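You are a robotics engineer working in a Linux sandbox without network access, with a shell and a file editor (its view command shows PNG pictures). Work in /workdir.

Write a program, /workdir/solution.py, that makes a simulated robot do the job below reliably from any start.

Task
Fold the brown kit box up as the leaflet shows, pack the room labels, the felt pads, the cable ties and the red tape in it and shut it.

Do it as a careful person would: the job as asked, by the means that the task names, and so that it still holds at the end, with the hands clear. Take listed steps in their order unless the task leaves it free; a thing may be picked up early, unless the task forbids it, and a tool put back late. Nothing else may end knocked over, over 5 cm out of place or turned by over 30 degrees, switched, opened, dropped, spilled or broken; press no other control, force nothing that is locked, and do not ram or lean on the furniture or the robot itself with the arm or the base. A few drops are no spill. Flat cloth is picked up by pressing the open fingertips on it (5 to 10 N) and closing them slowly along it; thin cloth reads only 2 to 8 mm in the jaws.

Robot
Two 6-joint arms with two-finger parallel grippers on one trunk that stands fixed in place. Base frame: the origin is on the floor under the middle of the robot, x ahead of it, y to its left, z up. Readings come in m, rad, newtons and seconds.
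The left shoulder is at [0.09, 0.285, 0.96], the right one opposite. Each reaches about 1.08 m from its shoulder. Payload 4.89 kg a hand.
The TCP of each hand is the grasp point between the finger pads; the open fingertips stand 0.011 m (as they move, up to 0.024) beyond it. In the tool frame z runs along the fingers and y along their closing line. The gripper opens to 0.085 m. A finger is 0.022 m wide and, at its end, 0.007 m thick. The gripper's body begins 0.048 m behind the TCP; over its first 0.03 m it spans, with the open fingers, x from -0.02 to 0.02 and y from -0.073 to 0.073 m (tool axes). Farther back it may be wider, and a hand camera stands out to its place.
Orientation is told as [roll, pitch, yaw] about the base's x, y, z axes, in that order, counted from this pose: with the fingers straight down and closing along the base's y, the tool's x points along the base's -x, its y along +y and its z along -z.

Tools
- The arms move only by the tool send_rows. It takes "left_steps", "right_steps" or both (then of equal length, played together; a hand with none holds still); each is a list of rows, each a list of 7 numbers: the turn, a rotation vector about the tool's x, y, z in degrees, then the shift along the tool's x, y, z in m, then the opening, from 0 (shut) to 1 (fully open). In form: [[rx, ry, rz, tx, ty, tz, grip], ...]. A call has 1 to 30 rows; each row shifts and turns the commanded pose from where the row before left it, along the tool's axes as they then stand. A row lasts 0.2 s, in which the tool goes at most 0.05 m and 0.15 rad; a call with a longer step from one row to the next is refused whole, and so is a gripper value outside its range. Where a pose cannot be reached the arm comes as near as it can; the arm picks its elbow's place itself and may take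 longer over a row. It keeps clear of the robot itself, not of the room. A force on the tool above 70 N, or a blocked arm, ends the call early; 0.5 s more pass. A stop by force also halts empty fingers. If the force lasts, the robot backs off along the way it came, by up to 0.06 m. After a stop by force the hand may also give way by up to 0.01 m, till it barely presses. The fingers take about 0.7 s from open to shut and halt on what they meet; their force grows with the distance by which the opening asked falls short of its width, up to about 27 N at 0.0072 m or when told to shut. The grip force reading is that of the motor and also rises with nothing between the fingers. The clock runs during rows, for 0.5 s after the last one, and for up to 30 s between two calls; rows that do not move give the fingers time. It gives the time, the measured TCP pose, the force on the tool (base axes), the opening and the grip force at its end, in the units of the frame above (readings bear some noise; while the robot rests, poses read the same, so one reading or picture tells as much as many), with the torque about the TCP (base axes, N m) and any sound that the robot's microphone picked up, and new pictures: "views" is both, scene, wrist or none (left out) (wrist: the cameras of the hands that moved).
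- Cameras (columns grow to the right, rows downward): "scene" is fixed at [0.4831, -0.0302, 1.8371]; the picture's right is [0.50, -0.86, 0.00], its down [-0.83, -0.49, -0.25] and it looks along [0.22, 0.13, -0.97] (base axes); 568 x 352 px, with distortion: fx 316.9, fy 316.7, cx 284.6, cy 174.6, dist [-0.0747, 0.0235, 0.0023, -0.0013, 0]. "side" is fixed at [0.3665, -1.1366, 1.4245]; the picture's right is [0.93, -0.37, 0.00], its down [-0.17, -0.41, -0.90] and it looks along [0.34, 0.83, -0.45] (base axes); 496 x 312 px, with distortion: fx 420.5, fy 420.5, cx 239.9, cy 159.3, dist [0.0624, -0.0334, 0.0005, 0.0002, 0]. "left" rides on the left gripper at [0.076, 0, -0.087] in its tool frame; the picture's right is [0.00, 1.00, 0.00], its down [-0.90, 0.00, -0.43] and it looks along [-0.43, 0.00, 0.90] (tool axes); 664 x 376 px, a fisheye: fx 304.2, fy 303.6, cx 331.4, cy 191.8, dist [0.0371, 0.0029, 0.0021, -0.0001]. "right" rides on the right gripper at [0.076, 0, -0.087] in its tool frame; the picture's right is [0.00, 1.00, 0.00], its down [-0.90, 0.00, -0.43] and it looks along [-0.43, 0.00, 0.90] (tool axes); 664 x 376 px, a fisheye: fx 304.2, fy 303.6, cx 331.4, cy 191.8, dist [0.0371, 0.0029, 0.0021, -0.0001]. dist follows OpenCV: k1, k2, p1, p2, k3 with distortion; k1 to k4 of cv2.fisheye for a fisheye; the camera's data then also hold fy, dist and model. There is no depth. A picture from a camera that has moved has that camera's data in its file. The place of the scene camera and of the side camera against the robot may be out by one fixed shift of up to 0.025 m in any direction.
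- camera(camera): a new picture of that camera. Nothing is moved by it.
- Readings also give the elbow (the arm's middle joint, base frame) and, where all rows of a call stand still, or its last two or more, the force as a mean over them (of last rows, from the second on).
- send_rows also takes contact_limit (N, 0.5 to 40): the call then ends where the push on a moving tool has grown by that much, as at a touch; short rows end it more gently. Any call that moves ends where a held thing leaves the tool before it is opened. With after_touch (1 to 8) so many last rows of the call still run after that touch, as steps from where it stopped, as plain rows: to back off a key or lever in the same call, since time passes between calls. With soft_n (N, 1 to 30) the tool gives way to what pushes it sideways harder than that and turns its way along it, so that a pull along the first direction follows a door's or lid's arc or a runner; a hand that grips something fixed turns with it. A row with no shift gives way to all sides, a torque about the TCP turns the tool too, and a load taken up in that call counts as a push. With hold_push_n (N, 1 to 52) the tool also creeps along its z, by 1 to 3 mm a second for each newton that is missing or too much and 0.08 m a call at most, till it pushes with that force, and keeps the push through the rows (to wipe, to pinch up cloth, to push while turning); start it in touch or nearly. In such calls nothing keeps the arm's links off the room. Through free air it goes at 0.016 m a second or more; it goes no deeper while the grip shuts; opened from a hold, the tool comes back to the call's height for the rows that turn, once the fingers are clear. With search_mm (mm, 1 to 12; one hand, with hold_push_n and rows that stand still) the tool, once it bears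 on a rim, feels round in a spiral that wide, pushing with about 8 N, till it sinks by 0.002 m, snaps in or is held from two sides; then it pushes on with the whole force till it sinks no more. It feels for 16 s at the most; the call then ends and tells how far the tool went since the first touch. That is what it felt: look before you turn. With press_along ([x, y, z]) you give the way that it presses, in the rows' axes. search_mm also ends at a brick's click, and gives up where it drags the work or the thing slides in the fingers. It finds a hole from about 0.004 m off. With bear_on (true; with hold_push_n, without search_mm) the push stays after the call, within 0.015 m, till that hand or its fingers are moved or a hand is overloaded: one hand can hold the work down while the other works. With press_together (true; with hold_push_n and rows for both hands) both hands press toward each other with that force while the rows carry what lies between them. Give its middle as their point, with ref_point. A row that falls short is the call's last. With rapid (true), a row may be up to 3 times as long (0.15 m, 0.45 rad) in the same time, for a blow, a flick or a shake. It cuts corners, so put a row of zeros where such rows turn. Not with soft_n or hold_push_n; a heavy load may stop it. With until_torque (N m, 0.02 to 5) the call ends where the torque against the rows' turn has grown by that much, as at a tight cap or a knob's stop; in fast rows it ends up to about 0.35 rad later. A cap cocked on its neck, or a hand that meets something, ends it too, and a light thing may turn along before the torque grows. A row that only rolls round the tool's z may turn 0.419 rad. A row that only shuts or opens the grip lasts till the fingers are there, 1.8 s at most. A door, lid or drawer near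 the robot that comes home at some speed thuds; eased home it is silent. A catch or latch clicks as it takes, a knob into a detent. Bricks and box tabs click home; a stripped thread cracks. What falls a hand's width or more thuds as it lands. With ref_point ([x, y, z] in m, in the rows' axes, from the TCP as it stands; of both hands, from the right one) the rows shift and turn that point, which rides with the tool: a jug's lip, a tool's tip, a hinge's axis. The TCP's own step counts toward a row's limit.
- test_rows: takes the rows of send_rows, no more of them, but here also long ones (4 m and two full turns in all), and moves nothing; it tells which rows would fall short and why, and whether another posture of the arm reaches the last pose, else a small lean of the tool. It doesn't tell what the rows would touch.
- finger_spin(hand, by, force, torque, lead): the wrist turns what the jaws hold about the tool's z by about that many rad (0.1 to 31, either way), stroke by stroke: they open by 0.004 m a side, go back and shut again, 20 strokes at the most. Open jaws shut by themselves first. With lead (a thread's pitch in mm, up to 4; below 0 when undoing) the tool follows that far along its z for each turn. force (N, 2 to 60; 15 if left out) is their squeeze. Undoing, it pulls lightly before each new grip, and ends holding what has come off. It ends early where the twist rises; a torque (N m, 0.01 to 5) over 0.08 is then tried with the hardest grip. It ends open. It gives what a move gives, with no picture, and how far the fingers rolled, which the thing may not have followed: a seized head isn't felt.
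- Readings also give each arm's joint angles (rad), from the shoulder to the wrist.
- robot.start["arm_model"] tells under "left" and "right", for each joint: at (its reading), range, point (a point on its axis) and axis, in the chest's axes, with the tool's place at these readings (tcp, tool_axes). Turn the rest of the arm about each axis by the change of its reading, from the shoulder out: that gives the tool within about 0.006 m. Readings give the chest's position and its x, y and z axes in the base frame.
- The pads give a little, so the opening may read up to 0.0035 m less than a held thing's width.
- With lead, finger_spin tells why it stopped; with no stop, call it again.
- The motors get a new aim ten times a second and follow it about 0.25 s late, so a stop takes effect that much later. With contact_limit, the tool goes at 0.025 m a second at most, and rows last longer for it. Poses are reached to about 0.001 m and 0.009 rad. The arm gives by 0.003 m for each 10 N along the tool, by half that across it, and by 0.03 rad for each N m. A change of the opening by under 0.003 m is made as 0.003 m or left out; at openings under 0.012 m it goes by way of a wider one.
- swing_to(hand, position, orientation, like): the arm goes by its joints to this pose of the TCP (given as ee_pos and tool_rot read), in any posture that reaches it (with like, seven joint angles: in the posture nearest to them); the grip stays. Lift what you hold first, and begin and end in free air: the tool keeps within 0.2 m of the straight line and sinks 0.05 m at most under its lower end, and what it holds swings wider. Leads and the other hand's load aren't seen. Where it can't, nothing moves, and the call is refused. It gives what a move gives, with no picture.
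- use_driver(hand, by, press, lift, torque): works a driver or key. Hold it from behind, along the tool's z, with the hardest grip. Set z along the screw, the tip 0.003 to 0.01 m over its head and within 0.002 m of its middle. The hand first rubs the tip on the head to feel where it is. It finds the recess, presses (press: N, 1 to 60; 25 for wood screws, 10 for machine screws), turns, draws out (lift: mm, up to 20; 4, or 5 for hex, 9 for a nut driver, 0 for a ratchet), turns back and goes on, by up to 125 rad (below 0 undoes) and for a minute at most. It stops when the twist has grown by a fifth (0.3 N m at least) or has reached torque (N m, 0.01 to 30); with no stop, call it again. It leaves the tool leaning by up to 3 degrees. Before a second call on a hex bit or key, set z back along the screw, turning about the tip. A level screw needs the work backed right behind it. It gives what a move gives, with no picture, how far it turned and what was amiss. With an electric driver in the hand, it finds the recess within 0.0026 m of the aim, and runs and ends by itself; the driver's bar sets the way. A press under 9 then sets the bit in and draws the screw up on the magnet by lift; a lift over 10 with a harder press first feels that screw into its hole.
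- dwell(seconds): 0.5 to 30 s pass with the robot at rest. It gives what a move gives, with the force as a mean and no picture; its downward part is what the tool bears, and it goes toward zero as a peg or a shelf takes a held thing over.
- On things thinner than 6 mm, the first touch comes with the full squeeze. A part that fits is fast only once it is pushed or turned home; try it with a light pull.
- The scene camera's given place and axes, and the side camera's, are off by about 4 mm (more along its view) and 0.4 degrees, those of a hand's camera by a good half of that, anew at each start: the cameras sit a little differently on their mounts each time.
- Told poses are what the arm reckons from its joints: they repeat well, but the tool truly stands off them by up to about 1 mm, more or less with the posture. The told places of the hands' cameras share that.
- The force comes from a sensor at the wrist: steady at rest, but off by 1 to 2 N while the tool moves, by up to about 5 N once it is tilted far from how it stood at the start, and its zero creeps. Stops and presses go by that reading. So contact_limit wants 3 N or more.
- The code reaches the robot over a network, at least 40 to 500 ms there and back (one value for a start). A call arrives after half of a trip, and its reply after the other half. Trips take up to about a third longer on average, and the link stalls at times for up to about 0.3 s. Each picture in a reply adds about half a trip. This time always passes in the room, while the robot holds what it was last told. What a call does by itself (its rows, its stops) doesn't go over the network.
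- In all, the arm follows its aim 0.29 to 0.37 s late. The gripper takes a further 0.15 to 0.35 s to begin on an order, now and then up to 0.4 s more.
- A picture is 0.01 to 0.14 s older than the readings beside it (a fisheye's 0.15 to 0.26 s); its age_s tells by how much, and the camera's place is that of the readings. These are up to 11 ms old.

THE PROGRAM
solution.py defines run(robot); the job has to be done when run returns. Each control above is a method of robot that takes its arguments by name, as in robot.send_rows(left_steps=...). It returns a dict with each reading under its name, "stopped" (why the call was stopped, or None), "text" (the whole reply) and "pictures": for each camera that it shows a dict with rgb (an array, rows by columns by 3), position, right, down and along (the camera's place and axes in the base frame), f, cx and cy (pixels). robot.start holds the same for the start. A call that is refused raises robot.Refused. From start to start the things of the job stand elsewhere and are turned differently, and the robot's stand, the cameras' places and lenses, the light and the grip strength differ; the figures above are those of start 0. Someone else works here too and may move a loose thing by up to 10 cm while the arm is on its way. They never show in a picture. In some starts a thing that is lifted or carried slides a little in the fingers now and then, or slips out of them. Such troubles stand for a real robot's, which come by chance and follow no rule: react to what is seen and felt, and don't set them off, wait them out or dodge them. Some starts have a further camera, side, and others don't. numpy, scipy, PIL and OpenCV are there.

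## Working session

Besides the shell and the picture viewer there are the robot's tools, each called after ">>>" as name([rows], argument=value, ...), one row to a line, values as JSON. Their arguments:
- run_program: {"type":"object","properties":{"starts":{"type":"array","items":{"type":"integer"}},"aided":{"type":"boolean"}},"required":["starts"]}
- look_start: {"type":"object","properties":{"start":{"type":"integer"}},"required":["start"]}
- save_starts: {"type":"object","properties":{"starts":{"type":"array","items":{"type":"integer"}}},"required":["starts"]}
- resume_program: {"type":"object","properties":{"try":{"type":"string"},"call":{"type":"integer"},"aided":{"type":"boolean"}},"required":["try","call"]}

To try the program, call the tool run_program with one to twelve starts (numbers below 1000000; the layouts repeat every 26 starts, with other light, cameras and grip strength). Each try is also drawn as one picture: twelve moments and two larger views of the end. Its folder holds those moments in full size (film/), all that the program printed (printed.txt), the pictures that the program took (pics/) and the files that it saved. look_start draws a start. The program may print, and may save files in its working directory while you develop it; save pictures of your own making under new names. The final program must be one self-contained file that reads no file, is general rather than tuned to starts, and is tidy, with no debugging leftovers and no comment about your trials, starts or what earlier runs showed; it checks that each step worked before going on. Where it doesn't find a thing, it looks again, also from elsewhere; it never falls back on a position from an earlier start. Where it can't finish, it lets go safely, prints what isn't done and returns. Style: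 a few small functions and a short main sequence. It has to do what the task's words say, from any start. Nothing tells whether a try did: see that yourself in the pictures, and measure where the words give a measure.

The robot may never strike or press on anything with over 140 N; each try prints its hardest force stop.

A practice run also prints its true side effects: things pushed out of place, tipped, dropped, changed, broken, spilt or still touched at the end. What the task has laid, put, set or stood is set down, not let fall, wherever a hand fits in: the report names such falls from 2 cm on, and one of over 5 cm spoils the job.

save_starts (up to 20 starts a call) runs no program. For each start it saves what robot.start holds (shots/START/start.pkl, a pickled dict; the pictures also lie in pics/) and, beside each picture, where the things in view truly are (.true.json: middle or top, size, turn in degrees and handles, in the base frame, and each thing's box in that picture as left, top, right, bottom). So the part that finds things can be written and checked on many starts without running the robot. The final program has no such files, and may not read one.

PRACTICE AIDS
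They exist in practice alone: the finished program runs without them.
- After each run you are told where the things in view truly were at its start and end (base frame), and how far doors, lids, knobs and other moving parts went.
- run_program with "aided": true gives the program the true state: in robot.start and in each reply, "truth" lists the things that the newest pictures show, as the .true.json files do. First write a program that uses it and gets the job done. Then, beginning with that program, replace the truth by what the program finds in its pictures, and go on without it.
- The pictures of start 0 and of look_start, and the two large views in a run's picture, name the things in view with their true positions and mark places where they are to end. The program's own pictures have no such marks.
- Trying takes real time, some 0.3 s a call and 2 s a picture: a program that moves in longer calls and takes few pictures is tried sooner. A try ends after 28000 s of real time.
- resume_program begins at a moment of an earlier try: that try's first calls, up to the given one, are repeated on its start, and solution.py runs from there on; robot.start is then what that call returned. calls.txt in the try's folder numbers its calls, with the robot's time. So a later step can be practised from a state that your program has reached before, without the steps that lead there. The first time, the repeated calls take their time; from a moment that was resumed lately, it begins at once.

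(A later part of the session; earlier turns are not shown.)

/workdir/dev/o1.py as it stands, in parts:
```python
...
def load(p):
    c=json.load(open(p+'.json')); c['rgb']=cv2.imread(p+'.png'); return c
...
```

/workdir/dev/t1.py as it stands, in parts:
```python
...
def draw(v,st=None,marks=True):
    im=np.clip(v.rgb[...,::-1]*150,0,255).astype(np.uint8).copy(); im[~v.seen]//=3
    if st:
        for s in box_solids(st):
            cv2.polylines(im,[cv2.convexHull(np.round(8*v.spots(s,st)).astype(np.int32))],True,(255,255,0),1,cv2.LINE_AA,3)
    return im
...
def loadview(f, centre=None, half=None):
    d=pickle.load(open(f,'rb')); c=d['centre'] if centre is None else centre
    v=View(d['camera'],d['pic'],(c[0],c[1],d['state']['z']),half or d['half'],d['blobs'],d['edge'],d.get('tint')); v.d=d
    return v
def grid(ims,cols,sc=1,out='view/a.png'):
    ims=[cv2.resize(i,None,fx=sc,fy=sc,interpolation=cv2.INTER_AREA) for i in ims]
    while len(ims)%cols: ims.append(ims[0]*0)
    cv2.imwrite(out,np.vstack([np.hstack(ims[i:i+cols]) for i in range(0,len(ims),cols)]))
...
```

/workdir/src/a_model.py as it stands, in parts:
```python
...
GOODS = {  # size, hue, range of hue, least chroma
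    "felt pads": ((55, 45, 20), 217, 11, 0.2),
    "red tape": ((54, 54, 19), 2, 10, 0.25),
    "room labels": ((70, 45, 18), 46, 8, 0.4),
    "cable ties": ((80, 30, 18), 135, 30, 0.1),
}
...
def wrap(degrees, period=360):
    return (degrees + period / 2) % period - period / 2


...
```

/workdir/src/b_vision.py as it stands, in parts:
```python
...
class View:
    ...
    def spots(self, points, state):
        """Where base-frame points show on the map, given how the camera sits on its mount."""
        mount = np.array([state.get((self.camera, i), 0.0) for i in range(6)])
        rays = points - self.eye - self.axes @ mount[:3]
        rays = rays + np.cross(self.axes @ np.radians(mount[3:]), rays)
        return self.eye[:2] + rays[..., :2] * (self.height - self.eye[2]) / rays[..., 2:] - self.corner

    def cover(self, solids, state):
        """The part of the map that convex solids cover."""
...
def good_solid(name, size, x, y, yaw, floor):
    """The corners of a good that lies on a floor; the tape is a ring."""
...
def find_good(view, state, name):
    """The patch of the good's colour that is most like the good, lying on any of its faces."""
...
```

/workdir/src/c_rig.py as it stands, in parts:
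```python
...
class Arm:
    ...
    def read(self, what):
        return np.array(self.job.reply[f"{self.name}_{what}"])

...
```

```bash
cd /workdir; cat src/e_fold.py
```

```text
# ---------------------------------------------------------------- holding and placing

DOWN = tool(-Z, X)
STATIONS = {  # the hand that works, where it looks from, where the other presses, and its lean
    "back": ("right", 145, (0, -55), (0, 0.42)),
    "front": ("left", -155, (0, 45), (0, -0.42)),
    "raise": ("right", 215, (0, 15), (0, 0.3)),
    "lid": ("right", 310, (0, 175), (0, 0.55)),
}


def hold(job, arm, spot, lean):
    """Presses the card on the table with shut fingers that lean away from the work."""
    leans = [rot(Z, turn) @ (*lean, 0) for turn in (0, 15, -15, 30, -30, 45, -45)]
    options = [tool(lean - Z, -lean) for lean in leans]
    axes = max(options, key=lambda axes: min(arm.spare_reach(*job.at((*spot, 130), axes)[:2]), 25))
    arm.travel(job.at((*spot, 130), axes))
    arm.move([job.at((*spot, 17), axes)] + stay(3))
    arm.unloaded = arm.force()
    require(arm.move([job.at((*spot, -7), axes)], step=3, contact_limit=4), "nothing to hold on to")
    arm.pressing = job.point((*spot, 0))
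    arm.bear_down()


def home(job):
    """The box's working place: near the edge, where both hands reach, and clear of the goods."""
    inward, along = heading(job.edge[0]), heading(job.edge[0] + 90)
    goods = [good["place"] @ along for good in job.goods.values() if good]
    sideways = min([-40] + [place - 290 for place in goods if place > 150])
    return inward * min(735, job.edge[1] + 114) + along * sideways, job.edge[0] + 180


def carry_box(job, arm, place, yaw):
    """Takes the box by its standing right side and slides it to a new place."""
    axes = tool(-Z, Y)
    arm.travel(job.at((104, 0, 110), axes, 70))
    arm.move([job.at((104, 0, 25), axes, 70), job.at((96.5, 0, 18), axes, 40)] + stay(2))
    arm.move([job.at((96.5, 0, 14), axes)] + stay(5))
    require(1.5 < arm.width() < 6, "the side is not between the fingers")
    job.state.update(x=place[0], y=place[1], yaw=yaw)
    arm.move([job.at((96.5, 0, 15), axes)] + stay(1), step=10, turn=2.3)
    arm.move([job.at((100, 0, 20), axes, 60)] + stay(3) + [job.at((100, 0, 110), axes, 60)])


def drag_blank(job, arm, shift):
    """Draws the flat blank along under two fingertips."""
    axes = tool(-Z, Y)
    arm.travel(job.at((30, 60, 14), axes, 85))
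    require(arm.move([job.at((30, 60, -8), axes, 85)], step=3, contact_limit=4), "the blank was not felt")
    start = arm.place - 2 * Z
    arm.move([(start, None, None), (start + shift, None, None)] + stay(1), step=10)
    arm.back_out()


def is_placed(job):
    place, yaw = home(job)
    return np.linalg.norm((job.point((0, 0, 0)) - place)[:2]) < 16 and abs(wrap(job.state["yaw"] - yaw)) < 5


def prepare(job, station, place=True):
    """Has the box in its place, held by one hand and freshly seen. Returns the other hand."""
    name, y, spot, lean = STATIONS[station]
    arm = getattr(job, name)
    holder = job.other(arm)
    for _ in range(4):
        look(job, arm, y)
        if place and not is_placed(job):
            park(job, job.left)
            carry_box(job, job.right, *home(job))
        elif holder.pressing is None or np.linalg.norm(holder.pressing - job.point((*spot, 0))) > 15:
            hold(job, holder, spot, lean)
        else:
            return arm
    raise Trouble("the box won't stay in its place")


# ---------------------------------------------------------------- folding

class Flap:
    """Waypoints for the outer one of two open fingers at a flap of the flat blank."""

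    def __init__(self, job, foot, outward, length, camera_side):
        self.job, self.foot, self.outward, self.length = job, np.array([*foot, 0]), outward, length
        self.axes = tool(-Z - 0.05 * outward, camera_side)

    def at(self, out, z, opening=85):
        return self.job.at(self.foot + out * self.outward + z * Z, self.axes, opening, self.outward)

    def arc(self, angle, short, dz=0, opening=85):
        """On the circle that the flap sweeps, so much short of its edge."""
        out, up, _ = (self.length - short) * heading(angle)
        return self.at(out, CARD / 2 + up + dz, opening)

    def behind(self, angle, opening=85):
        """On the flap's outer face."""
        out, up, _ = (self.length - 9.5) * heading(angle) + CARD / 2 * heading(angle - 90)
        return self.at(out, CARD / 2 + up, opening)

    def lift(self, arm):
        """Presses the pad against the cut edge and carries the edge up to 60 degrees."""
        edge = self.length
        arm.travel(self.at(edge + 8, 12))
        zero = arm.force()
        way = [self.at(edge + 7, 4)] + [self.at(edge + out, -3) for out in (6, 3, -1.5, -6)] + stay(3)
        way += [self.at(edge - 6, 3), self.at(edge - 6, 10)] + [self.arc(angle, 6, -2) for angle in range(18, 61, 6)]
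        arm.move(way + stay(2))
        require(np.linalg.norm(arm.force() - zero) > 3, "the edge did not come up")

    def slide_under(self, arm):
        """Gets under a flap that stands off the table already, and takes it to 60 degrees."""
        arm.travel(self.at(self.length + 8, 30))
        way = [self.at(self.length + 8, 5), self.at(self.length - 12, 5)]
        arm.move(way + [self.behind(angle) for angle in (20, 35, 50, 60)], step=20)

    def push_over(self, arm, top, seconds, narrow=35):
        """Folds the flap on to an angle, keeps it there for the crease to set, and eases it back."""
        angles = np.linspace(70, top, 14)
        arm.move([self.behind(angle, np.interp(angle, [80, 130], [85, narrow])) for angle in angles] + stay(2))
        if seconds:
            self.job.dwell(seconds)
        out = self.length * heading(top / 2)[0] + 12
        way = [self.behind(angle, narrow) for angle in np.linspace(top, top / 2, 7)]
        arm.move(way + [self.at(out, 55, narrow), self.at(out, 110, narrow)])

    def pinch(self, arm):
        """Creases the flap, lets it spring half open and takes it by its faces, upright."""
        edge = self.length
        arm.move([self.arc(angle, 4, -1) for angle in (68, 76, 84)] + stay(2))
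        arm.move([self.arc(angle, 1, -1) for angle in (70, 55, 40)] + [self.at(edge + 9, 45)], step=15)
        self.axes = tool(-Z, self.axes[:, 0])
        way = [(1.07, 0.21, 70), (0.8, 0.21, 60), (0.45, 0.36, 40), (0.18, 0.45, 15), (0.05, 0.46, 0)]
        arm.move([self.at(1.07 * edge, 45, 70)] + stay(2) + [self.at(o * edge, z * edge, w) for o, z, w in way] + stay(4), step=10)
        require(1.5 < arm.width() < 6, "the flap is not between the fingers")


def stand_flap(job, name, station, flap, top, least, seconds=10, narrow=35):
    """Folds a flap past upright until it stays at the least angle or more."""
    for extra in (0, 6, 12):
        arm = prepare(job, station, place=name != "right side")
        if job.state.get(name, 0) < 12:
            flap.lift(arm)
        else:
            flap.slide_under(arm)
        flap.push_over(arm, top + extra, seconds, narrow)
        job.expect(0.58 * top if seconds else 0.5 * top, name)
        look(job, arm, STATIONS[station][1], [name])
        if job.state[name] >= least:
            return
    require(job.state[name] >= least - 6, f"the {name} does not stay up")


def draw_near(job):
    """Draws the blank into reach, and its near edge off the table's edge, where no finger gets at it."""
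    for _ in range(5):
        look(job, job.right, STATIONS["back"][1])
        distance = depth(job.edge, job.point((0, 0, 0))) + job.edge[1]
        inside = depth(job.edge, job.point((151, 50, 0)))
        if job.state.get("right side", 0) > 12 or distance < 850 and abs(inside) > 15:
            return
        park(job, job.left)
        shift = inside + 30 if distance < 850 else distance - 810
        drag_blank(job, job.right, -heading(job.edge[0]) * shift / 0.66)


def fold_side(job, side):
    if side == "right":
        draw_near(job)
    flap = Flap(job, (SIGN[side] * 96.5, 50), SIGN[side] * X, 54.5, Y)
    stand_flap(job, f"{side} side", "back", flap, 155, 83)


def fold_ear(job, side, end):
    """Sweeps an ear round with the shut fingers, then squeezes it toward its side."""
    name, mirror = f"{side} {end} ear", np.array([SIGN[side], SIGN[end], 1])
    arm = prepare(job, end)

    def sweep(angle, out, z=17):
        behind = heading(angle) * mirror
        tip = (np.array([96.5, 83.2, z]) + out * heading(angle + 90)) * mirror + 12.5 * behind
        return job.at(tip, tool(-Z - 0.09 * heading(angle)[0] * behind, heading(max(angle, 30)) * mirror))

    def squeeze(x, y, opening, z=17):
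        return job.at(mirror * (x, y, z), tool(-Z, Y * mirror), opening, -X * mirror)

    first = min(job.state.get(name, 0), 0) - 22
    arm.travel(sweep(first, 42, 100))
    arm.move([sweep(first, 42)] + [sweep(angle, 44) for angle in (-10, 0, 10, 20)] + stay(1))
    arm.move([sweep(angle, 48 - angle / 5) for angle in range(28, 93, 8)] + stay(1))
    arm.move([squeeze(70, 96, 30), squeeze(74, 96, 60)] + stay(2), step=12)
    require(arm.width() > 55, "the fingers did not open")
    arm.move([squeeze(74, 58, 60), squeeze(74, 58, 40), squeeze(72, 58, 26)] + stay(2), step=12)
    job.dwell(8)
    arm.move([squeeze(72, 58, 45), squeeze(70, 58, 60)] + stay(2))
    arm.move([squeeze(70, 100, 60), squeeze(70, 100, 60, 100)], step=20)
    job.expect(87, name)
    look(job, arm, STATIONS[end][1], [name])
    require(job.state[name] > 45, f"the {name} did not stay in")
    job.expect(87, name)
    job.set_folds.add(name)


def swing_wall(job, arm, outward, radius, grip, angles, lean=0):
    """Carries a wall round its hinge by the flap at its end, which the fingers hold upright."""
    way = []
    for angle in angles:
        axes = rot(np.cross(outward, Z), lean * angle) @ DOWN
        out, up, _ = radius * heading(angle)
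        way.append(job.at((86.5 + out) * outward + (CARD / 2 + up) * Z - grip * axes[:, 2], axes))
    arm.move(way + stay(2))
    require(arm.width() > 1.5, "the flap has slipped from the fingers")


def raise_front_wall(job):
    arm = prepare(job, "front")
    handle = Flap(job, (0, -145), -Y, 56, X)
    if job.state.get("inner wall", 0) + job.state.get("front wall", 0) < 12:
        handle.lift(arm)
    else:
        handle.slide_under(arm)
    job.expect(35, "inner wall")
    handle.pinch(arm)
    swing_wall(job, arm, -Y, 60.5, 19, range(6, 91, 6), 1 / 6)
    swing_wall(job, arm, -Y, 60.5, 17, (75, 60, 50), 1 / 6)
    arm.move(stay(4, 50) + [(arm.place + 70 * Z, None, None)], step=15)
    job.state.update({"front wall": 42, "wall top": 5, "inner wall": 36})
    look(job, arm, STATIONS["front"][1], ["front wall"])
    require(job.state["front wall"] > 25, "the front wall fell back")


def roll_front_wall(job):
    """Rolls the inner wall over the ears: one fingertip leads it round, the other backs the wall."""
    arm = prepare(job, "front")

    def fingertips(inner, outer):
        span = np.subtract(inner, outer)
        return job.at((0, *inner), rot(X, bearing(span)) @ DOWN, np.linalg.norm(span), Y)

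    inner = [(-125, 82), (-95, 85), (-70, 80), (-49, 68), (-47, 58), (-50, 41), (-55, 34), (-62, 29), (-70, 25), (-78, 24), (-83, 24)]
    outer = [(-175, 40), (-145, 38), (-115, 37), (-89, 39), (-88, 41), (-88, 38), (-88, 34), (-88, 29), (-88, 25), (-88, 24), (-83, 24)]
    arm.travel(fingertips((-165, 76), (-212, 37)))
    for pair in zip(inner, outer):
        arm.move([fingertips(*pair)] + stay(2), step=8)
    arm.move(stay(2))
    require(7 < arm.width() < 13, "the inner wall is not down")
    seat_tabs(job, arm)
    job.expect(90, "front wall", "wall top", "inner wall")
    look(job, arm, STATIONS["front"][1], ["front wall"])
    require(job.state["front wall"] > 80, "the tabs are not in their slots")
    job.set_folds |= {"front wall", "wall top", "inner wall", "right side", "left side"}
    job.expect(90, *job.set_folds)


def seat_tabs(job, arm):
    """Presses the rolled wall down with the knuckles, while the pads keep the tabs over their slots."""
    def astride(z, opening, lean=46):
        return job.at((-10, -83, z), rot(Y, lean) @ DOWN, opening)

    job.heard = ""
    job.follow(arm, Y)
    arm.move(stay(5, 14) + [astride(27, 14, 20), astride(30, 14), astride(16, 14)] + stay(2))
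    arm.move([astride(16, 8.8)] + stay(4))
    for z in np.arange(10, -20, -2.5):
        job.follow(arm, Y)
        arm.move([astride(z, 8.8)] + stay(3))
        push = arm.force()[2]
        if push > 30 and job.heard.count("click") < 2:
            arm.move(stay(4, 0) + stay(5, 8.8))
        if push > 50:
            break
    job.dwell(8)
    arm.move([astride(30, 8.8), astride(30, 30)] + stay(4) + [astride(30, 30, 0), astride(130, 30, 0)])


def raise_back_wall(job):
    """Folds the back wall up with the lid on it, and lays the lid back down for its own flaps."""
    arm = prepare(job, "raise")
    handle = Flap(job, (0, 304.5), Y, 44.5, X)
    if job.state.get("flap", 0) + job.state.get("back wall", 0) < 12:
        handle.lift(arm)
    else:
        handle.slide_under(arm)
    job.expect(38, "flap")
    handle.pinch(arm)
    swing_wall(job, arm, Y, 220, 14, range(6, 91, 6))
    swing_wall(job, arm, Y, 220, 13, range(84, -1, -6))
    hold(job, job.other(arm), *STATIONS["lid"][2:])
    arm.move(stay(4, 55) + [(arm.place + 100 * Z, None, None)])


def fold_wing(job, side):
    flap = Flap(job, (SIGN[side] * 92, 262), SIGN[side] * X, 47, Y)
    stand_flap(job, f"{side} wing", "lid", flap, 157, 85)


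def fold_flap(job):
    """The flap keeps some of its spring: that is what holds the lid shut."""
    stand_flap(job, "flap", "lid", Flap(job, (0, 304.5), Y, 44.5, X), 105, 40, seconds=0, narrow=60)
```

```bash
cd /workdir; cat src/f_pack.py src/g_main.py
```

```text
# ---------------------------------------------------------------- the lid

def rising(degrees):
    """The direction that points toward the lid's end and rises by an angle."""
    return rot(X, degrees) @ Y


def on_lid(wall, lid, distance, outside=0):
    """A point on the lid, so far from its hinge, for these folds of the back wall and the lid."""
    return (0, 86.5, CARD / 2) + 55 * rising(wall) + distance * rising(wall + lid) + outside * rising(wall + lid - 90)


def grab_front_wall(job, arm):
    """Steadies the box by its front wall, with the hand leaning out of the lid's way."""
    axes = rot(Y, 45) @ DOWN
    arm.travel(job.at((45, -83, 28) - 110 * axes[:, 2], axes, 40))
    arm.move([job.at((45, -83, 28), axes, 40)] + stay(2) + stay(6, 0))
    require(7 < arm.width() < 13, "the front wall is not between the fingers")


def release_front_wall(arm):
    arm.move(stay(4, 28))
    arm.back_out(130)


def open_lid(job):
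    """Folds the back wall and the lid up, so that they stand open."""
    arm, holder = job.right, job.left
    look(job, arm, STATIONS["lid"][1])
    holder.leave()
    look(job, arm, STATIONS["lid"][1], ["back wall"])
    grab_front_wall(job, holder)
    axes = tool(-rising(50), Y)

    def push(wall, lid, distance):
        return job.at(on_lid(wall, lid, distance, 2) - 11 * rising(140), axes)

    def wedge(wall, lid):
        return job.at(on_lid(wall, lid, 163) - 13 * rising(140) - 20 * rising(50), axes)

    arm.travel(job.at((0, 380, 150), axes))
    arm.move([job.at((0, 360, 9), axes), job.at((0, 318, 9), axes)] + stay(2), step=30)
    way = [wedge(*folds) for folds in ((9, 0), (20, 3), (28, 6), (36, 9))]
    way += [push(wall, 10, distance) for wall, distance in ((45, 140), (55, 135), (65, 130), (75, 125), (82, 120), (90, 120))]
    arm.move(way + [push(90, 25, 120), push(90, 38, 120)], step=30)
    job.dwell(8)
    arm.move([push(90, 20, 120)] + [push(wall, 10, 120) for wall in (90, 75, 60, 45)] + [job.at((0, 340, 130), axes)])
    release_front_wall(holder)
    park(job, arm)
    job.state.update({"back wall": 42, "lid": 18})
    look(job, holder, -100, ["back wall"])
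    require(job.state["back wall"] > 25, "the lid does not stand open")


def shut_lid(job):
    """One hand brings the lid over and backs the wall; the other tucks the flap in and presses."""
    back, front = job.right, job.left
    look(job, front, -100)
    grab_front_wall(job, front)

    def upper_finger(wall, lid, distance, rise):
        bulge = 7 * max(0, np.sin(np.radians(rise + 90 - wall - lid)))
        return job.at(on_lid(wall, lid, distance, 2 + bulge), tool(-rising(rise), X), 85, Z)

    def lower_finger(rise, y=89, z=48):
        return job.at((0, y, z), tool(-rising(rise), X), 85, -Z)

    def tuck(gap, flap):
        tip = on_lid(90, 90 - gap, 163) + 28 * rising(180 - gap + flap) + CARD / 2 * rising(90 - gap + flap)
        return job.at(tip - 11 * rising(13), slanted)

    slanted, upright = tool(-rising(103), -Y), tool(-Z, -Y)
    back.travel(job.at((0, 330, 150), tool(-rising(30), X), 85))
    back.move([upper_finger(40, 10, 100, 30)] + stay(1))
    way = [(55, 12, 100, 30), (70, 14, 95, 35), (82, 16, 90, 40), (90, 22, 85, 45), (90, 35, 80, 50), (90, 48, 78, 54)]
    back.move([upper_finger(*stop) for stop in way] + [lower_finger(57)] + stay(2), step=20)
    job.state.update({"back wall": 50, "lid": 35})
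    release_front_wall(front)
    front.travel(job.at((60, -150, 190), slanted))
    front.move([tuck(32, 25)] + stay(2))
    for stop in ((28, 55), (27, 70), (27, 85), (27, 98), (25, 106), (20, 106), (16, 106), (13, 106)):
        front.move([tuck(*stop)] + stay(2), step=8)
    back.move([lower_finger(68)] + stay(2), turn=3)
    front.move([job.at((0, -105, 70), slanted), job.at((0, -105, 125), slanted), job.at((0, -70, 125), upright)], step=20)
    front.move([job.at((0, -74, 85), upright), job.at((0, -79, 62), upright)] + stay(2), step=6)
    zero = front.force()
    for z in range(57, 35, -3):
        front.move([job.at((0, -79, z), upright)] + stay(3))
        if front.force()[2] - zero[2] > 30:
            break
    job.dwell(10)
    front.move([job.at((0, -79, 70), upright), job.at((0, -130, 170), upright)], step=20)
    back.move([lower_finger(68, 100, 55), lower_finger(68, 160, 150)], step=20)
    park(job, back)
    job.expect(90, "back wall", "lid", "flap", "right back ear", "left back ear")
    look(job, front, -40, ["lid", "flap"], slant=40)
    require(job.state["back wall"] + job.state["lid"] > 174, "the lid does not stay shut")


# ---------------------------------------------------------------- packing

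SLOTS = {"felt pads": (-40, 27, 0), "red tape": (-35, -32, -90), "room labels": (38, 29, 0), "cable ties": (38, -28, 0)}


def grip_over(job, arm, good, z, opening):
    """The waypoint with the fingertips across a good, so high over its foot."""
    toward = bearing(arm.shoulder - good["place"])
    axes = tool(-Z, heading(toward + wrap(good["yaw"] - toward, 180)))
    return good["place"] + (job.table + 4 + z + tip_length(good["size"][1])) * Z, axes, opening


def freest_yaw(job, view, good):
    """The way to take a round good that leaves the fingers the most room."""
    pads = np.array([(x, side * y, 0) for x in range(-14, 15, 4) for y in range(38, 56, 3) for side in (1, -1)])
    middle = good["place"] + (job.state["z"] + 15) * Z

    def room(yaw):
        spots = view.spots(middle + pads @ rot(Z, yaw).T, job.state)[None]
        return (sample(view.table, spots) + 0.8 * sample(~view.seen, spots)).mean() - 0.001 * abs(yaw - good["yaw"])

    return max(good["yaw"] + np.arange(-90, 90, 10), key=room)


def seek(job, arm, name):
    """Looks for a good from high over the tray and over the box, then with the fixed cameras."""
    for y in (-320, -60):
        point = job.point((0, y, 0))
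        arm.travel(camera_over(arm, point, heading(bearing(arm.shoulder - point)), 340))
        good = find_good(job.view(arm.name, point), job.state, name)
        if good:
            return good
    park(job, arm)
    for camera in job.fixed_cameras:
        good = find_good(job.view(camera, point, 600), job.state, name)
        if good:
            return good
    raise Trouble(f"the {name} can't be seen")


def hover(job, arm, name):
    """Brings the open hand over a good, looking until the good is seen right under it."""
    for _ in range(5):
        good = job.goods[name] or seek(job, arm, name)
        arm.travel(grip_over(job, arm, good, 115, min(good["size"][1] + 24, 85)))
        view = job.view(arm.name, good["place"], 220)
        job.goods[name] = seen = find_good(view, job.state, name)
        if seen and seen["size"][0] == seen["size"][1]:
            seen["yaw"] = freest_yaw(job, view, {**seen, "yaw": good["yaw"]})
        if seen and seen["fit"] > 0.7 and np.linalg.norm(seen["place"] - good["place"]) < 8:
            break
    require(seen, f"the {name} can't be seen")
    return seen


def is_packed(job, good):
    """Whether a good lies on the box's floor, clear of where the lid's wings and flap come down."""
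    corners = good_solid(good["name"], good["size"], *good["place"][:2], good["yaw"], 0) - job.point((0, 0, 0))
    x, y, _ = (corners @ box_frame(job.state)[0]).T
    return abs(x).max() < 87 and y.min() > -72 and y.max() < 74


def carry_good(job, arm, good):
    name, width = good["name"], good["size"][1]
    x, y, turn = SLOTS[name]

    def put(z, opening):
        return *job.at((x, y, z), rot(Z, turn) @ DOWN, width)[:2], opening

    arm.travel(grip_over(job, arm, good, 35, min(width + 22, 85)), clear=0)
    require(not arm.move([grip_over(job, arm, good, 6, None)], step=5, contact_limit=8), f"no room beside the {name}")
    arm.move(stay(5, 0))
    require(abs(arm.width() - width) < 5, f"the {name} is not between the fingers")
    job.goods[name] = None
    arm.travel(put(40, 0), clear=100, carrying=True)
    arm.move([put(8, 0)], step=4, contact_limit=4, carrying=True)
    require(arm.width() > width - 8, f"the {name} has slipped")
    arm.move(stay(4, width + 9) + [put(110, None)])
    job.goods[name] = {**good, "place": job.point((x, y, 0)) * (1, 1, 0), "yaw": job.state["yaw"] + turn}


def pack(job, name):
    for _ in range(3):
        good = hover(job, job.left, name)
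        if is_packed(job, good):
            return
        carry_good(job, job.left, good)
    raise Trouble(f"the {name} does not lie in the box")

# ---------------------------------------------------------------- the job

def let_go(job):
    """Opens the fingers and draws both hands back along them."""
    for arm in sorted((job.left, job.right), key=lambda arm: arm.pressing is not None):
        try:
            if arm.pose()[0][2] < job.table + 200:
                if arm.pressing is None:
                    arm.move(stay(2, min(max(arm.width() + 10, 30), 85)))
                arm.back_out(100)
        except (Trouble, job.robot.Refused) as trouble:
            print(f"The {arm.name} hand is not clear: {trouble}")


def attempt(job, step, *details, tries=4):
    """Does a step, and begins it again after a trouble."""
    title = " ".join([step.__name__.replace("_", " "), *details])
    for _ in range(tries):
        try:
            return step(job, *details)
        except (Trouble, job.robot.Refused) as trouble:
            print(f"{title}: {trouble}")
            let_go(job)
    raise Trouble(title)


def run(robot):
    job = Job(robot)
    try:
        attempt(job, survey)
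        for side in ("right", "left"):
            attempt(job, fold_side, side)
        for end in ("back", "front"):
            for side in ("right", "left"):
                attempt(job, fold_ear, side, end)
        attempt(job, raise_front_wall)
        attempt(job, roll_front_wall)
        attempt(job, raise_back_wall)
        for side in ("left", "right"):
            attempt(job, fold_wing, side)
        attempt(job, fold_flap)
        attempt(job, open_lid)
        for name in GOODS:
            attempt(job, pack, name)
        attempt(job, shut_lid)
        print("The box is folded, packed and shut.")
    except Trouble as step:
        print(f"Not done: {step}, and the steps after it.")
```

```bash
cd /workdir; cat dev/sm dev/show.py dev/t1.py dev/res.py dev/r1.py dev/mv; ls runs/046_start116 | head -100 | tr '\n' ' '; tail -30 runs/046_start116/log.txt
```

```text
#!/bin/bash
# summary of the latest (or given) run: troubles and large errors only
cd /workdir; n=${1:-$(ls runs | tail -1 | cut -d_ -f1)}
for d in runs/${n}_*; do echo "== $d $(tail -1 $d/calls.txt)"; python3 - $d <<'P'
import sys,re
step=''
for l in open(sys.argv[1]+'/log.txt'):
    l=l.rstrip()
    if l.startswith('c'): step=l; continue
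    m=re.search(r'err \[ *(\S+) +(\S+) +(\S+?) *\]',l)
    big=m and 'survey' not in step and (max(abs(float(m[1])),abs(float(m[2])))>2.5 or abs(float(m[3]))>1.5)
    if 'TROUBLE' in l or 'LOST' in l or big or ('!!' in l and 'held thing' not in l): print('  ',step,'|',l.strip()[:130])
P
done
exec(open('dev/t1.py').read())
ims=[]
for f in sys.argv[1:]:
    v=loadview('runs/'+f+'.pkl'); s=tstate(v)
    ims+= [crop(draw(v,s),v,s), crop(classes(v),v,s)]
grid(ims,2,1.0 if len(ims)<5 else 0.8)
import sys,json,glob,pickle,time
exec(open('src/a_model.py').read()+open('src/b_vision.py').read())
def loadpic(f):
    c=json.load(open(f[:-4]+'.json')); c=dict(c); c['rgb']=cv2.imread(f)[...,::-1]; return c
def truth(k):
    T={}
    for f in glob.glob(f'/workdir/shots/{k}/pics/*.true.json'):
        for t in json.load(open(f))['things']: T[t['name']]=t
    return T
def draw(v,st=None,marks=True):
    im=np.clip(v.rgb[...,::-1]*150,0,255).astype(np.uint8).copy(); im[~v.seen]//=3
    if st:
        for s in box_solids(st):
            cv2.polylines(im,[cv2.convexHull(np.round(8*v.spots(s,st)).astype(np.int32))],True,(255,255,0),1,cv2.LINE_AA,3)
    return im
def classes(v):
    im=np.zeros(v.seen.shape+(3,),np.uint8); im[v.card]=(0,140,255); im[v.ground]=(90,90,90); im[v.table]=(200,200,200); return im
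np.set_printoptions(precision=1, suppress=True, linewidth=200)
def loadview(f, centre=None, half=None):
    d=pickle.load(open(f,'rb')); c=d['centre'] if centre is None else centre
    v=View(d['camera'],d['pic'],(c[0],c[1],d['state']['z']),half or d['half'],d['blobs'],d['edge'],d.get('tint')); v.d=d
    return v
def grid(ims,cols,sc=1,out='view/a.png'):
    ims=[cv2.resize(i,None,fx=sc,fy=sc,interpolation=cv2.INTER_AREA) for i in ims]
    while len(ims)%cols: ims.append(ims[0]*0)
    cv2.imwrite(out,np.vstack([np.hstack(ims[i:i+cols]) for i in range(0,len(ims),cols)]))
def tstate(v):
    T=v.d['truth']; t=T['brown kit box']; s=dict(v.d['state']); s.update(x=t['centre'][0]*1000,y=t['centre'][1]*1000,yaw=t['yaw'])
    s.update({k:T[k]['now'] for k in PANELS if k in T and 'now' in T[k]}); return s
def crop(im,v,st,x=230,y0=-170,y1=400):
    R=rot(Z,st['yaw']); P=np.array([[x,y0,0],[x,y1,0],[-x,y0,0]])@R.T+[st['x'],st['y'],0]
    M=cv2.getAffineTransform((P[:,:2]-v.corner).astype(np.float32),np.float32([[0,0],[y1-y0,0],[0,2*x]])[[0,1,2]]*[1,-1]+np.float32([0,2*x])) if 0 else cv2.getAffineTransform((P[:,:2]-v.corner).astype(np.float32),np.float32([[0,2*x],[y1-y0,2*x],[0,0]]))
    return cv2.warpAffine(im,M,(y1-y0,2*x))

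# ---- resume harness
def restore(robot, run_dir, call, at=None):
    import glob
    lay = int(run_dir.split('start')[1].split('_')[0]) % 26
    if 'arm_model' not in robot.start:
        robot.start['arm_model'] = pickle.load(open(f'/workdir/shots/{lay}/start.pkl','rb'))['arm_model']
    robot.start.setdefault('pictures', {}); job = Job(robot); job.fixed_cameras = ['scene']; job.hear(robot.start)
    d = pickle.load(open(f'/workdir/runs/{run_dir}/job{call:03d}.pkl','rb'))
    for k, v in d.items():
        if k != 'arms': setattr(job, k, v)
    for a in (job.left, job.right):
        p, ax, o, pr, a.unloaded = d['arms'][a.name]
        if pr is not None or at is None: a.place, a.axes, a.opening, a.pressing = p, ax, o, pr
    NC[0] = at or call
    return job
def snap(job, *cams):
    for c in cams:
        try: job.hear(job.robot.camera(camera=c))
        except job.robot.Refused: pass
def run(robot):
    job = restore(robot, '042_start0', 119, 133)
    arm = job.left
    arm.opening = 0
    arm.place, arm.axes, _ = job.at((0, -83, 23.5), DOWN, 0, Y)
    def press(z, opening, lean=46):
        return job.at((-10, -83, z), rot(Y, lean) @ DOWN, opening)
    def follow():
        d = job.direction(Y); s = d * (d @ (arm.pose()[0] - arm.place))
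        job.state['x'] += s[0]; job.state['y'] += s[1]
    follow()
    arm.move(stay(5, 14) + [press(27, 14, 20), press(30, 14), press(16, 14)] + stay(2))
    arm.move([press(16, 9.3)] + stay(4))
    for z in np.arange(10, -20, -2.5):
        follow()
        arm.move([press(z, 9.3)] + stay(3))
        if arm.force()[2] > 33 and job.heard.count('click') < 2:
            arm.move(stay(4, 0))
            arm.move(stay(5, 9.3))
        if arm.force()[2] > 50:
            break
    job.dwell(8)
    arm.move([press(30, 9.3), press(30, 30)] + stay(4) + [press(30, 30, 0), press(130, 30, 0)])
#!/bin/bash
# dev/mv RUNDIR FROM TO [fields regex to keep]
cd /workdir; awk -v a=$2 -v b=$3 '{c=substr($1,2)+0} c>=a && c<=b' runs/$1/moves.txt | python3 -c "
import sys,re
keep=re.compile(r'^(${4:-.*})=')
for l in sys.stdin:
    l=re.sub(r'<\w+:\d+','',l.rstrip()); l=re.sub(r'\[0\.(\d+), (-?)0\.(\d+), 0\.(\d+)\]',r'\1,\2\3,\4',l).replace(' None','')
    l=re.sub(r'\[ *','[',re.sub(r' +',' ',l))
    print(' '.join(w for w in l.split() if '=' not in w or keep.match(w)))
"
calls.txt film film.png job019.pkl job043.pkl job067.pkl job077.pkl job087.pkl job108.pkl job118.pkl job128.pkl job161.pkl job187.pkl job196.pkl job203.pkl job209.pkl job224.pkl job234.pkl job244.pkl job258.pkl job284.pkl job301.pkl job323.pkl job340.pkl log.txt moves.txt pics printed.txt solution.py v001.pkl v002.pkl v003.pkl v004.pkl v005.pkl v006.pkl v007.pkl v008.pkl v009.pkl v010.pkl v011.pkl v012.pkl v013.pkl v014.pkl v015.pkl v016.pkl v017.pkl v018.pkl v019.pkl v020.pkl v021.pkl v022.pkl v023.pkl v024.pkl v025.pkl v026.pkl v027.pkl v028.pkl v029.pkl v030.pkl v031.pkl v032.pkl v033.pkl v034.pkl v035.pkl v036.pkl v037.pkl v038.pkl v039.pkl v040.pkl v041.pkl v042.pkl v043.pkl v044.pkl v045.pkl v046.pkl v047.pkl v048.pkl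 v049.pkl v050.pkl v051.pkl v052.pkl v053.pkl v054.pkl v055.pkl v056.pkl v057.pkl v058.pkl v059.pkl v060.pkl v061.pkl v062.pkl v063.pkl v064.pkl v065.pkl v066.pkl v067.pkl v068.pkl v069.pkl v070.pkl v071.pkl   v26 r  err [-2.8  0.5  0.4] FLAP=44/52 LW=93/91
c196 t557 fold_wing right
  v27 r  err [-2.9  1.   0.8] FLAP=43/52 RW=93/91
c203 t590 fold_flap
  v28 r  err [-2.5  0.6  0.9] FLAP=49/56
c209 t604 open_lid
  v29 r  err [-2.5 -3.2  0.8] BW=-2/2
  v30 l  err [-0.3 -1.   0.2] BW=34/42 LID=25/17
c224 t654 pack felt pads
  v31 felt pads (55, 45, 20) fit 0.97 box [-116.8 -450.5] [-0.  -1.1] -0.25554965906530924 0
  v32 felt pads (55, 45, 20) fit 0.88 box [-37.8  28.3] [-1.4 -1.2] -0.05176503496505802 0
c234 t677 pack red tape
  v33 red tape (54, 54, 19) fit 0.97 box [ -48.2 -392.1] [-0.4 -1.7] -75.87765781317583 0
  v34 red tape (54, 54, 19) fit 0.94 box [-34.8 -31.8] [-0.6 -2.1] -74.81205709258376 0
c244 t699 pack room labels
  v35 room labels (70, 45, 18) fit 0.98 box [ -64.6 -520. ] [-0.4 -0.7] 0.3172378882372584 0
  v38 room labels (70, 45, 18) fit 0.94 box [37.7 29.9] [ 0.1 -1. ] 0.5277624658613433 0
c258 t731 pack cable ties
  v39 cable ties (80, 30, 18) fit 0.96 box [ -70.7 -324.6] [-0.6 -1.2] -0.14044363333698584 0
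  TROUBLE c284 Trouble("the cable ties can't be seen")
c286 t786 pack cable ties
   !! c301 stopped in row 11 (left hand): the arm was blocked (forearm 
  TROUBLE c301 Trouble('stopped in row 11 (left hand): the arm was blocked (forearm on something outside); the commanded pose is now the measured one')
   !! c303 stopped in row 2 (left hand): the arm was blocked (forearm o
c303 t818 pack cable ties
  TROUBLE c323 Trouble("the cable ties can't be seen")
c325 t859 pack cable ties
   !! c340 stopped in row 11 (left hand): the arm was blocked (forearm 
  TROUBLE c340 Trouble('stopped in row 11 (left hand): the arm was blocked (forearm on something outside); the commanded pose is now the measured one')
   !! c342 stopped in row 2 (left hand): the arm was blocked; the comma
```

```bash
cd /workdir; cat > /tmp/a.py <<'E'
exec(open('dev/t1.py').read())
ims=[]
for n in (36,37,38,40,41,42):
    v=loadview('runs/046_start116/v%03d.pkl'%n)
    pic=v.d['pic']['rgb'][...,::-1]
    t=v.d['truth']['cable ties']; p=1000*np.array(t['centre']); p[2]+=8
    sp=v.spots(p[None],v.d['state'])[0].astype(int)
    try: print(n, v.camera, v.tint, v.d['tint'], sp, v.rgb[sp[1],sp[0]]*100, v.hue[sp[1],sp[0]], v.seen[sp[1],sp[0]])
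    except Exception as e: print(n,e)
    ims.append(cv2.resize(pic,(664,376)))
grid(ims,2)
E
python3 /tmp/a.py; dev/mv 046_start116 284 303 none
```

```text
36 index 618 is out of bounds for axis 0 with size 440
37 left 0.2579343 0.29964444 [494 424] [64.5 83.2 65.9] 126.7525 True
38 index 620 is out of bounds for axis 0 with size 440
40 left 0.29641616 0.29964444 [227 218] [62.8 73.  65.3] 135.38396 True
41 left 0.25938028 0.29964444 [377  98] [62.6 76.  62.3] 120.18603 True
42 left 0.29442182 0.29964444 [226 216] [65.9 74.2 67.4] 134.60791 True
c285 t784 l let_go:1142 e [0 0 0] F [1.5 -0.3 -0.1] w64.8 g0 K2 73,-04,741 180.0 0
c286 t786 l let_go:1143 e [0 0 0] F [1.5 -0.6 0.2] w64.8 g0 K2 73,-04,741 180.0 0
c287 t790 l seek:1073 e [0 0 -1] F [-0.3 0.1 0.3] w0.0 g27 K2 73,-04,741 180.0 0
c289 t794 l hover:1089 e [0 0 2] F [1.2 0. 0.1] w54.4 g0 K2 73,-04,741 180.0 0
c291 t797 l seek:1073 e [-1 0 1] F [0.7 0. 0.6] w0.0 g26 K2 73,-04,741 180.0 0
c293 t801 l hover:1089 e [1 -1 0] F [0.6 -0.4 0.1] w54.7 g0 K2 73,-04,741 180.0 0
c295 t805 l seek:1073 e [0 0 -1] F [0.5 -0.7 0.5] w0.0 g23 K2 73,-04,741 180.0 0
c297 t809 l hover:1089 e [0 0 1] F [1.5 0.4 0.3] w54.0 g0 K2 73,-04,741 180.0 0
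c299 t812 l seek:1073 e [0 0 0] F [0.3 0.3 0.2] w0.0 g27 K2 73,-04,741 180.0 0
c301 t816 l hover:1089 e [0 0 0] F [0.6 0.1 0.2] w53.6 g0 K2 73,-04,741 180.0 0
c302 t817 l let_go:1142 e [0 0 0] F [0.6 -0.3 0.3] w63.5 g0 K2 73,-04,741 180.0 0
c303 t818 l let_go:1143 e [0 0 0] F [1.2 0.7 -0.4] w63.5 g0 K2 73,-04,741 180.0 0
```

View /workdir/view/a.png

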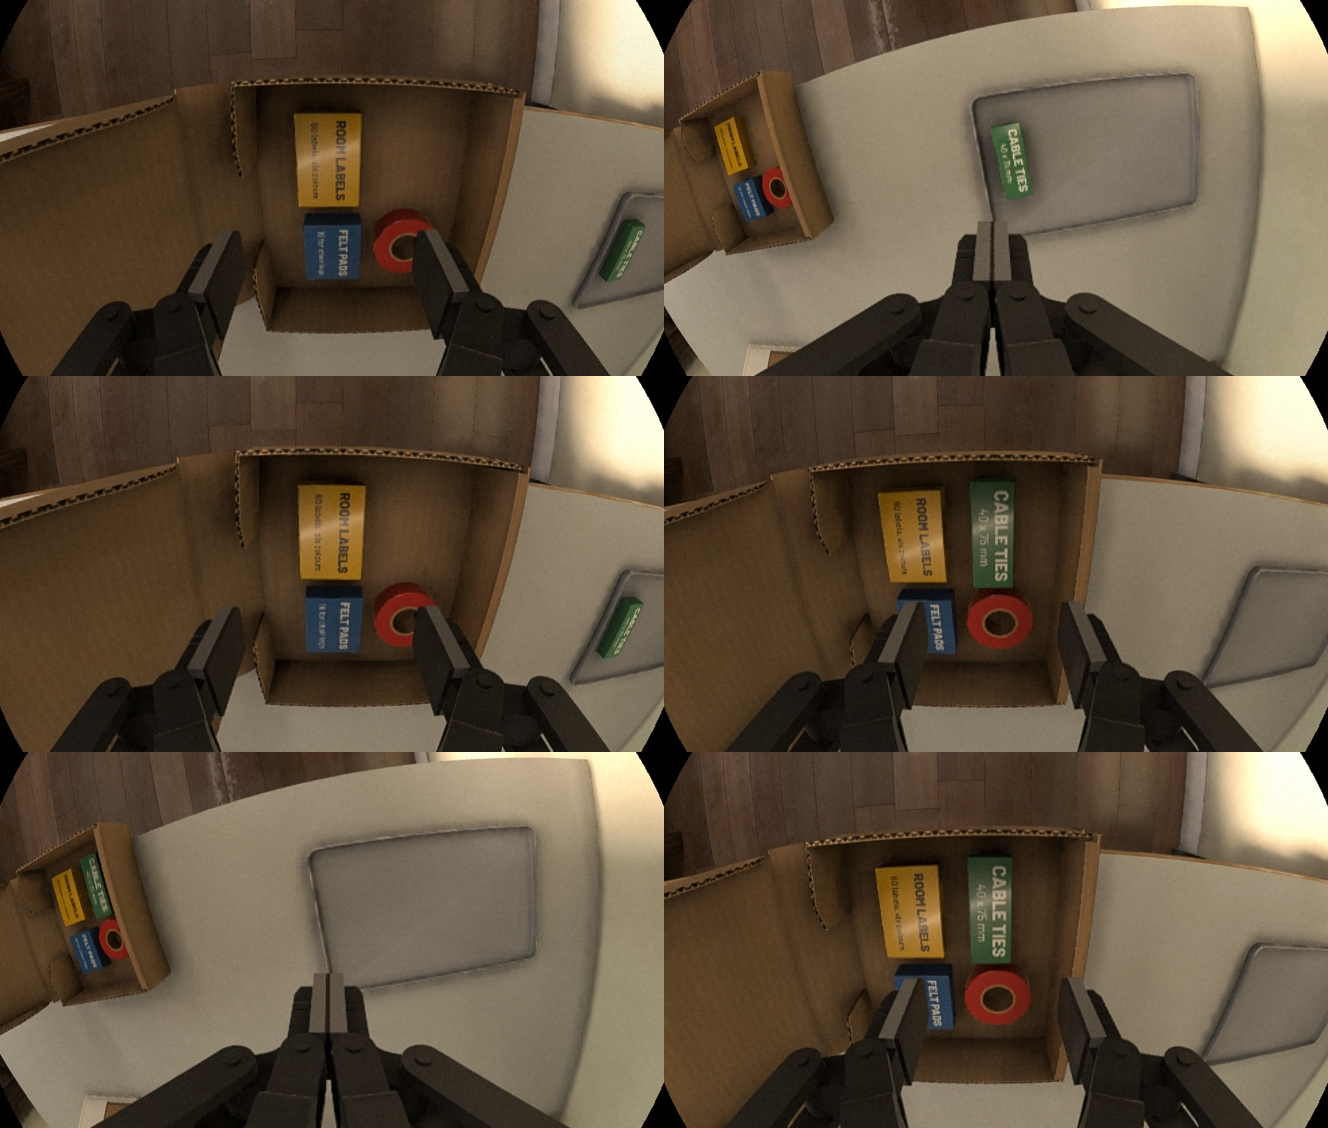

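```bash
cd /workdir; cat > /tmp/a.py <<'E'
exec(open('dev/t1.py').read())
ims=[]
for n,name in ((36,'room labels'),(38,'room labels'),(40,'cable ties'),(42,'cable ties')):
    view=loadview('runs/046_start116/v%03d.pkl'%n)
    (length, width, height), hue, hue_range, chroma = GOODS[name]
    mask = view.seen & (abs(wrap(view.hue - hue)) < hue_range) & (np.ptp(view.rgb, axis=2) > chroma)
    im=draw(view); ims+=[im, np.dstack([mask]*3).astype(np.uint8)*255]
    print(n, find_good(view, view.d['state'], name))
    for nm in GOODS:
        t=view.d['truth'][nm]; p=1000*np.array(t['centre']); p[2]+=9
        sp=view.spots(p[None],view.d['state'])[0].astype(int)
        if (sp<430).all():
            pat=view.rgb[sp[1]-12:sp[1]+12,sp[0]-20:sp[0]+20].reshape(-1,3); h=view.hue[sp[1]-12:sp[1]+12,sp[0]-20:sp[0]+20]
            print('   ',nm,np.median(pat,0)*100,np.percentile(wrap(h,360),[10,50,90]),np.percentile(np.ptp(pat,axis=1),[10,50,90])*100)
grid(ims,4,0.75)
E
python3 /tmp/a.py
```

```text
36 None
    felt pads [35.5 50.2 75.2] [-143.9 -143.1 -142.2] [22.6 38.4 44.3]
    red tape [34.1 25.1 19.9] [ 6.3 24.5 29.3] [ 6.6 16.2 62.9]
    room labels [113.   92.1  57.6] [34.1 37.5 39.6] [25.7 45.8 66.1]
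38 {'name': 'room labels', 'fit': np.float64(0.9396796574964108), 'place': array([691.1, -71. ,   0. ]), 'yaw': np.float64(0.5277624658613393), 'size': (70, 45, 18)}
    felt pads [36.9 51.2 74.5] [-143.7 -143.1 -142.3] [20.6 38.1 43.5]
    red tape [36.3 26.  20.4] [ 5.7 24.6 28.7] [ 7.6 16.9 63.4]
    room labels [112.9  92.1  57.1] [34.6 37.5 39.8] [26.9 46.4 66.2]
40 None
    felt pads [32.1 34.7 44.3] [-142.6 -136.9   27.9] [ 4.8 12.6 37.7]
    red tape [36.2 25.1 17.8] [ 5.6 25.2 28.5] [12.2 20.3 61.7]
    room labels [105.5  85.9  51.8] [34.3 38.1 39.9] [25.  49.  66.6]
    cable ties [77.6 85.6 80.1] [128.6 136.7 151.3] [ 3.   7.6 13.5]
42 None
    felt pads [32.5 29.8 28.9] [-141.9    7.9   29. ] [ 3.6  7.1 29.8]
    red tape [38.  26.3 18.8] [ 5.5 25.8 28.4] [12.7 21.1 61.1]
    room labels [104.1  84.3  50.7] [33.5 38.  40.1] [23.2 49.3 67.2]
    cable ties [78.3 85.6 80.8] [127.5 136.4 152.7] [ 2.8  7.2 12.6]
```

View /workdir/view/a.png

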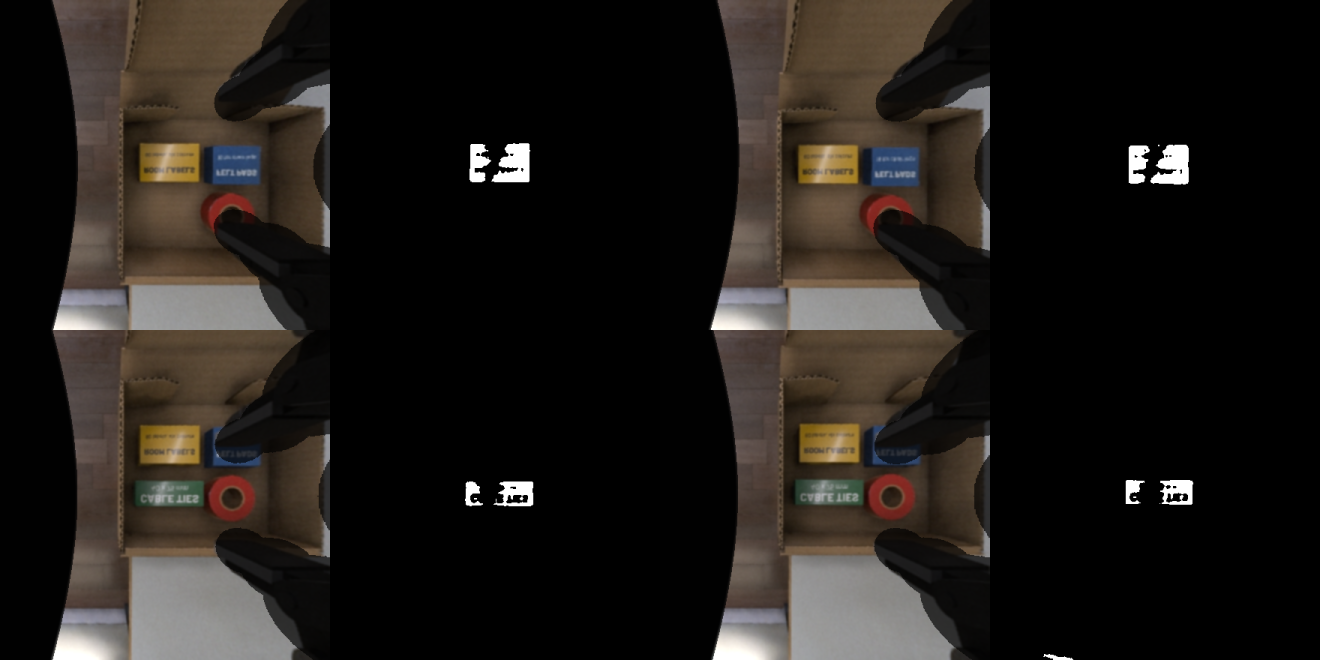

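```bash
cd /workdir; ls -d runs/04[3-6]*; cat > dev/gstat.py <<'E'
exec(open('dev/t1.py').read())
import os
rows={n:[] for n in GOODS}; cards=[]
for d in sorted(glob.glob('runs/04[3-9]*')+glob.glob('runs/0[5-9]*')):
    for f in sorted(glob.glob(d+'/v*.pkl')):
        dd=pickle.load(open(f,'rb'))
        if dd['half']!=220 or not dd['truth']: continue
        view=loadview(f); s=view.d['state']
        for nm in GOODS:
            t=view.d['truth'].get(nm)
            if not t: continue
            p=1000*np.array(t['centre'])
            if np.linalg.norm(p[:2]-np.array(dd['centre'][:2]))>15: continue
            sz=np.array(GOODS[nm][0],float); sol=good_solid(nm,tuple(sz-[8,8,0]),p[0],p[1],t['yaw'],s['z']+3)
            m=(view.cover([sol[1::2]],s)>0)&view.seen
            h=wrap(view.hue[m]-GOODS[nm][1])+GOODS[nm][1]; c=np.ptp(view.rgb,axis=2)[m]; sat=c/view.rgb.max(2)[m]
            top=c>np.percentile(c,50)
            inbox=np.linalg.norm(p[:2]-[s['x'],s['y']])<120
            rows[nm].append((d[5:],f[-7:-4],int(inbox),np.percentile(h[top],[5,50,95]),100*np.percentile(c,[50,90]),100*np.percentile(sat,[50,90])))
        if view.card.sum()>5000 and inbox:
            m=view.card&view.seen; c=np.ptp(view.rgb,axis=2)
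            cards.append((np.percentile(view.hue[m],[5,50,90]),100*np.percentile(c[m],[50,90]),100*np.percentile((c/view.rgb.max(2))[m],[50,90])))
for nm in rows:
    for inbox in (0,1):
        a=np.array([np.concatenate(r[3:]) for r in rows[nm] if r[2]==inbox]); print(nm,inbox,len(a),'min',a.min(0),'max',a.max(0))
a=np.array([np.concatenate(r) for r in cards]); print('card',a.min(0),a.max(0))
E
python3 dev/gstat.py
```

```text
runs/043_start0
runs/044_start0
runs/045_start105
runs/045_start106
runs/045_start108
runs/045_start109
runs/045_start110
runs/045_start111
runs/045_start112
runs/045_start113
runs/046_start105
runs/046_start106
runs/046_start108
runs/046_start112
runs/046_start113
runs/046_start114
runs/046_start115
runs/046_start116
felt pads 0 11 min [212.7 213.7 214.5  29.6  42.3  27.3  47.2] max [215.5 218.6 221.   57.6  66.4  62.7  66.3]
felt pads 1 11 min [211.4 214.3 215.7  24.3  27.7  38.   52.1] max [217.4 218.9 221.1  33.7  42.1  55.9  63.9]
red tape 0 11 min [ 1.8  2.7  5.  49.6 70.6 44.9 61.7] max [  4.2   4.8  13.7 113.3 121.6  74.3  77.9]
red tape 1 11 min [-3.8  0.7  7.1 28.4 35.5 46.  60. ] max [ 2.4  3.4 15.3 53.2 62.2 68.3 72. ]
room labels 0 11 min [40.1 41.3 42.9 52.5 82.2 36.6 59. ] max [ 45.9  46.3  46.7 129.7 137.7  92.6  95.5]
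room labels 1 23 min [38.  39.6 41.3 52.  70.1 45.5 64. ] max [42.6 44.7 45.7 80.  92.  76.1 87.4]
cable ties 0 12 min [123.6 127.9 131.8  18.7  25.7  18.7  34.6] max [131.2 135.2 137.   32.6  41.5  28.1  45. ]
cable ties 1 31 min [104.5 119.4 128.8   8.7  17.   11.6  29.9] max [134.2 137.7 207.5  15.1  25.2  23.4  41.4]
card [26.8 29.3 30.9 17.5 21.8 37.8 45.3] [30.  32.4 34.  27.2 38.9 44.6 52.8]
```

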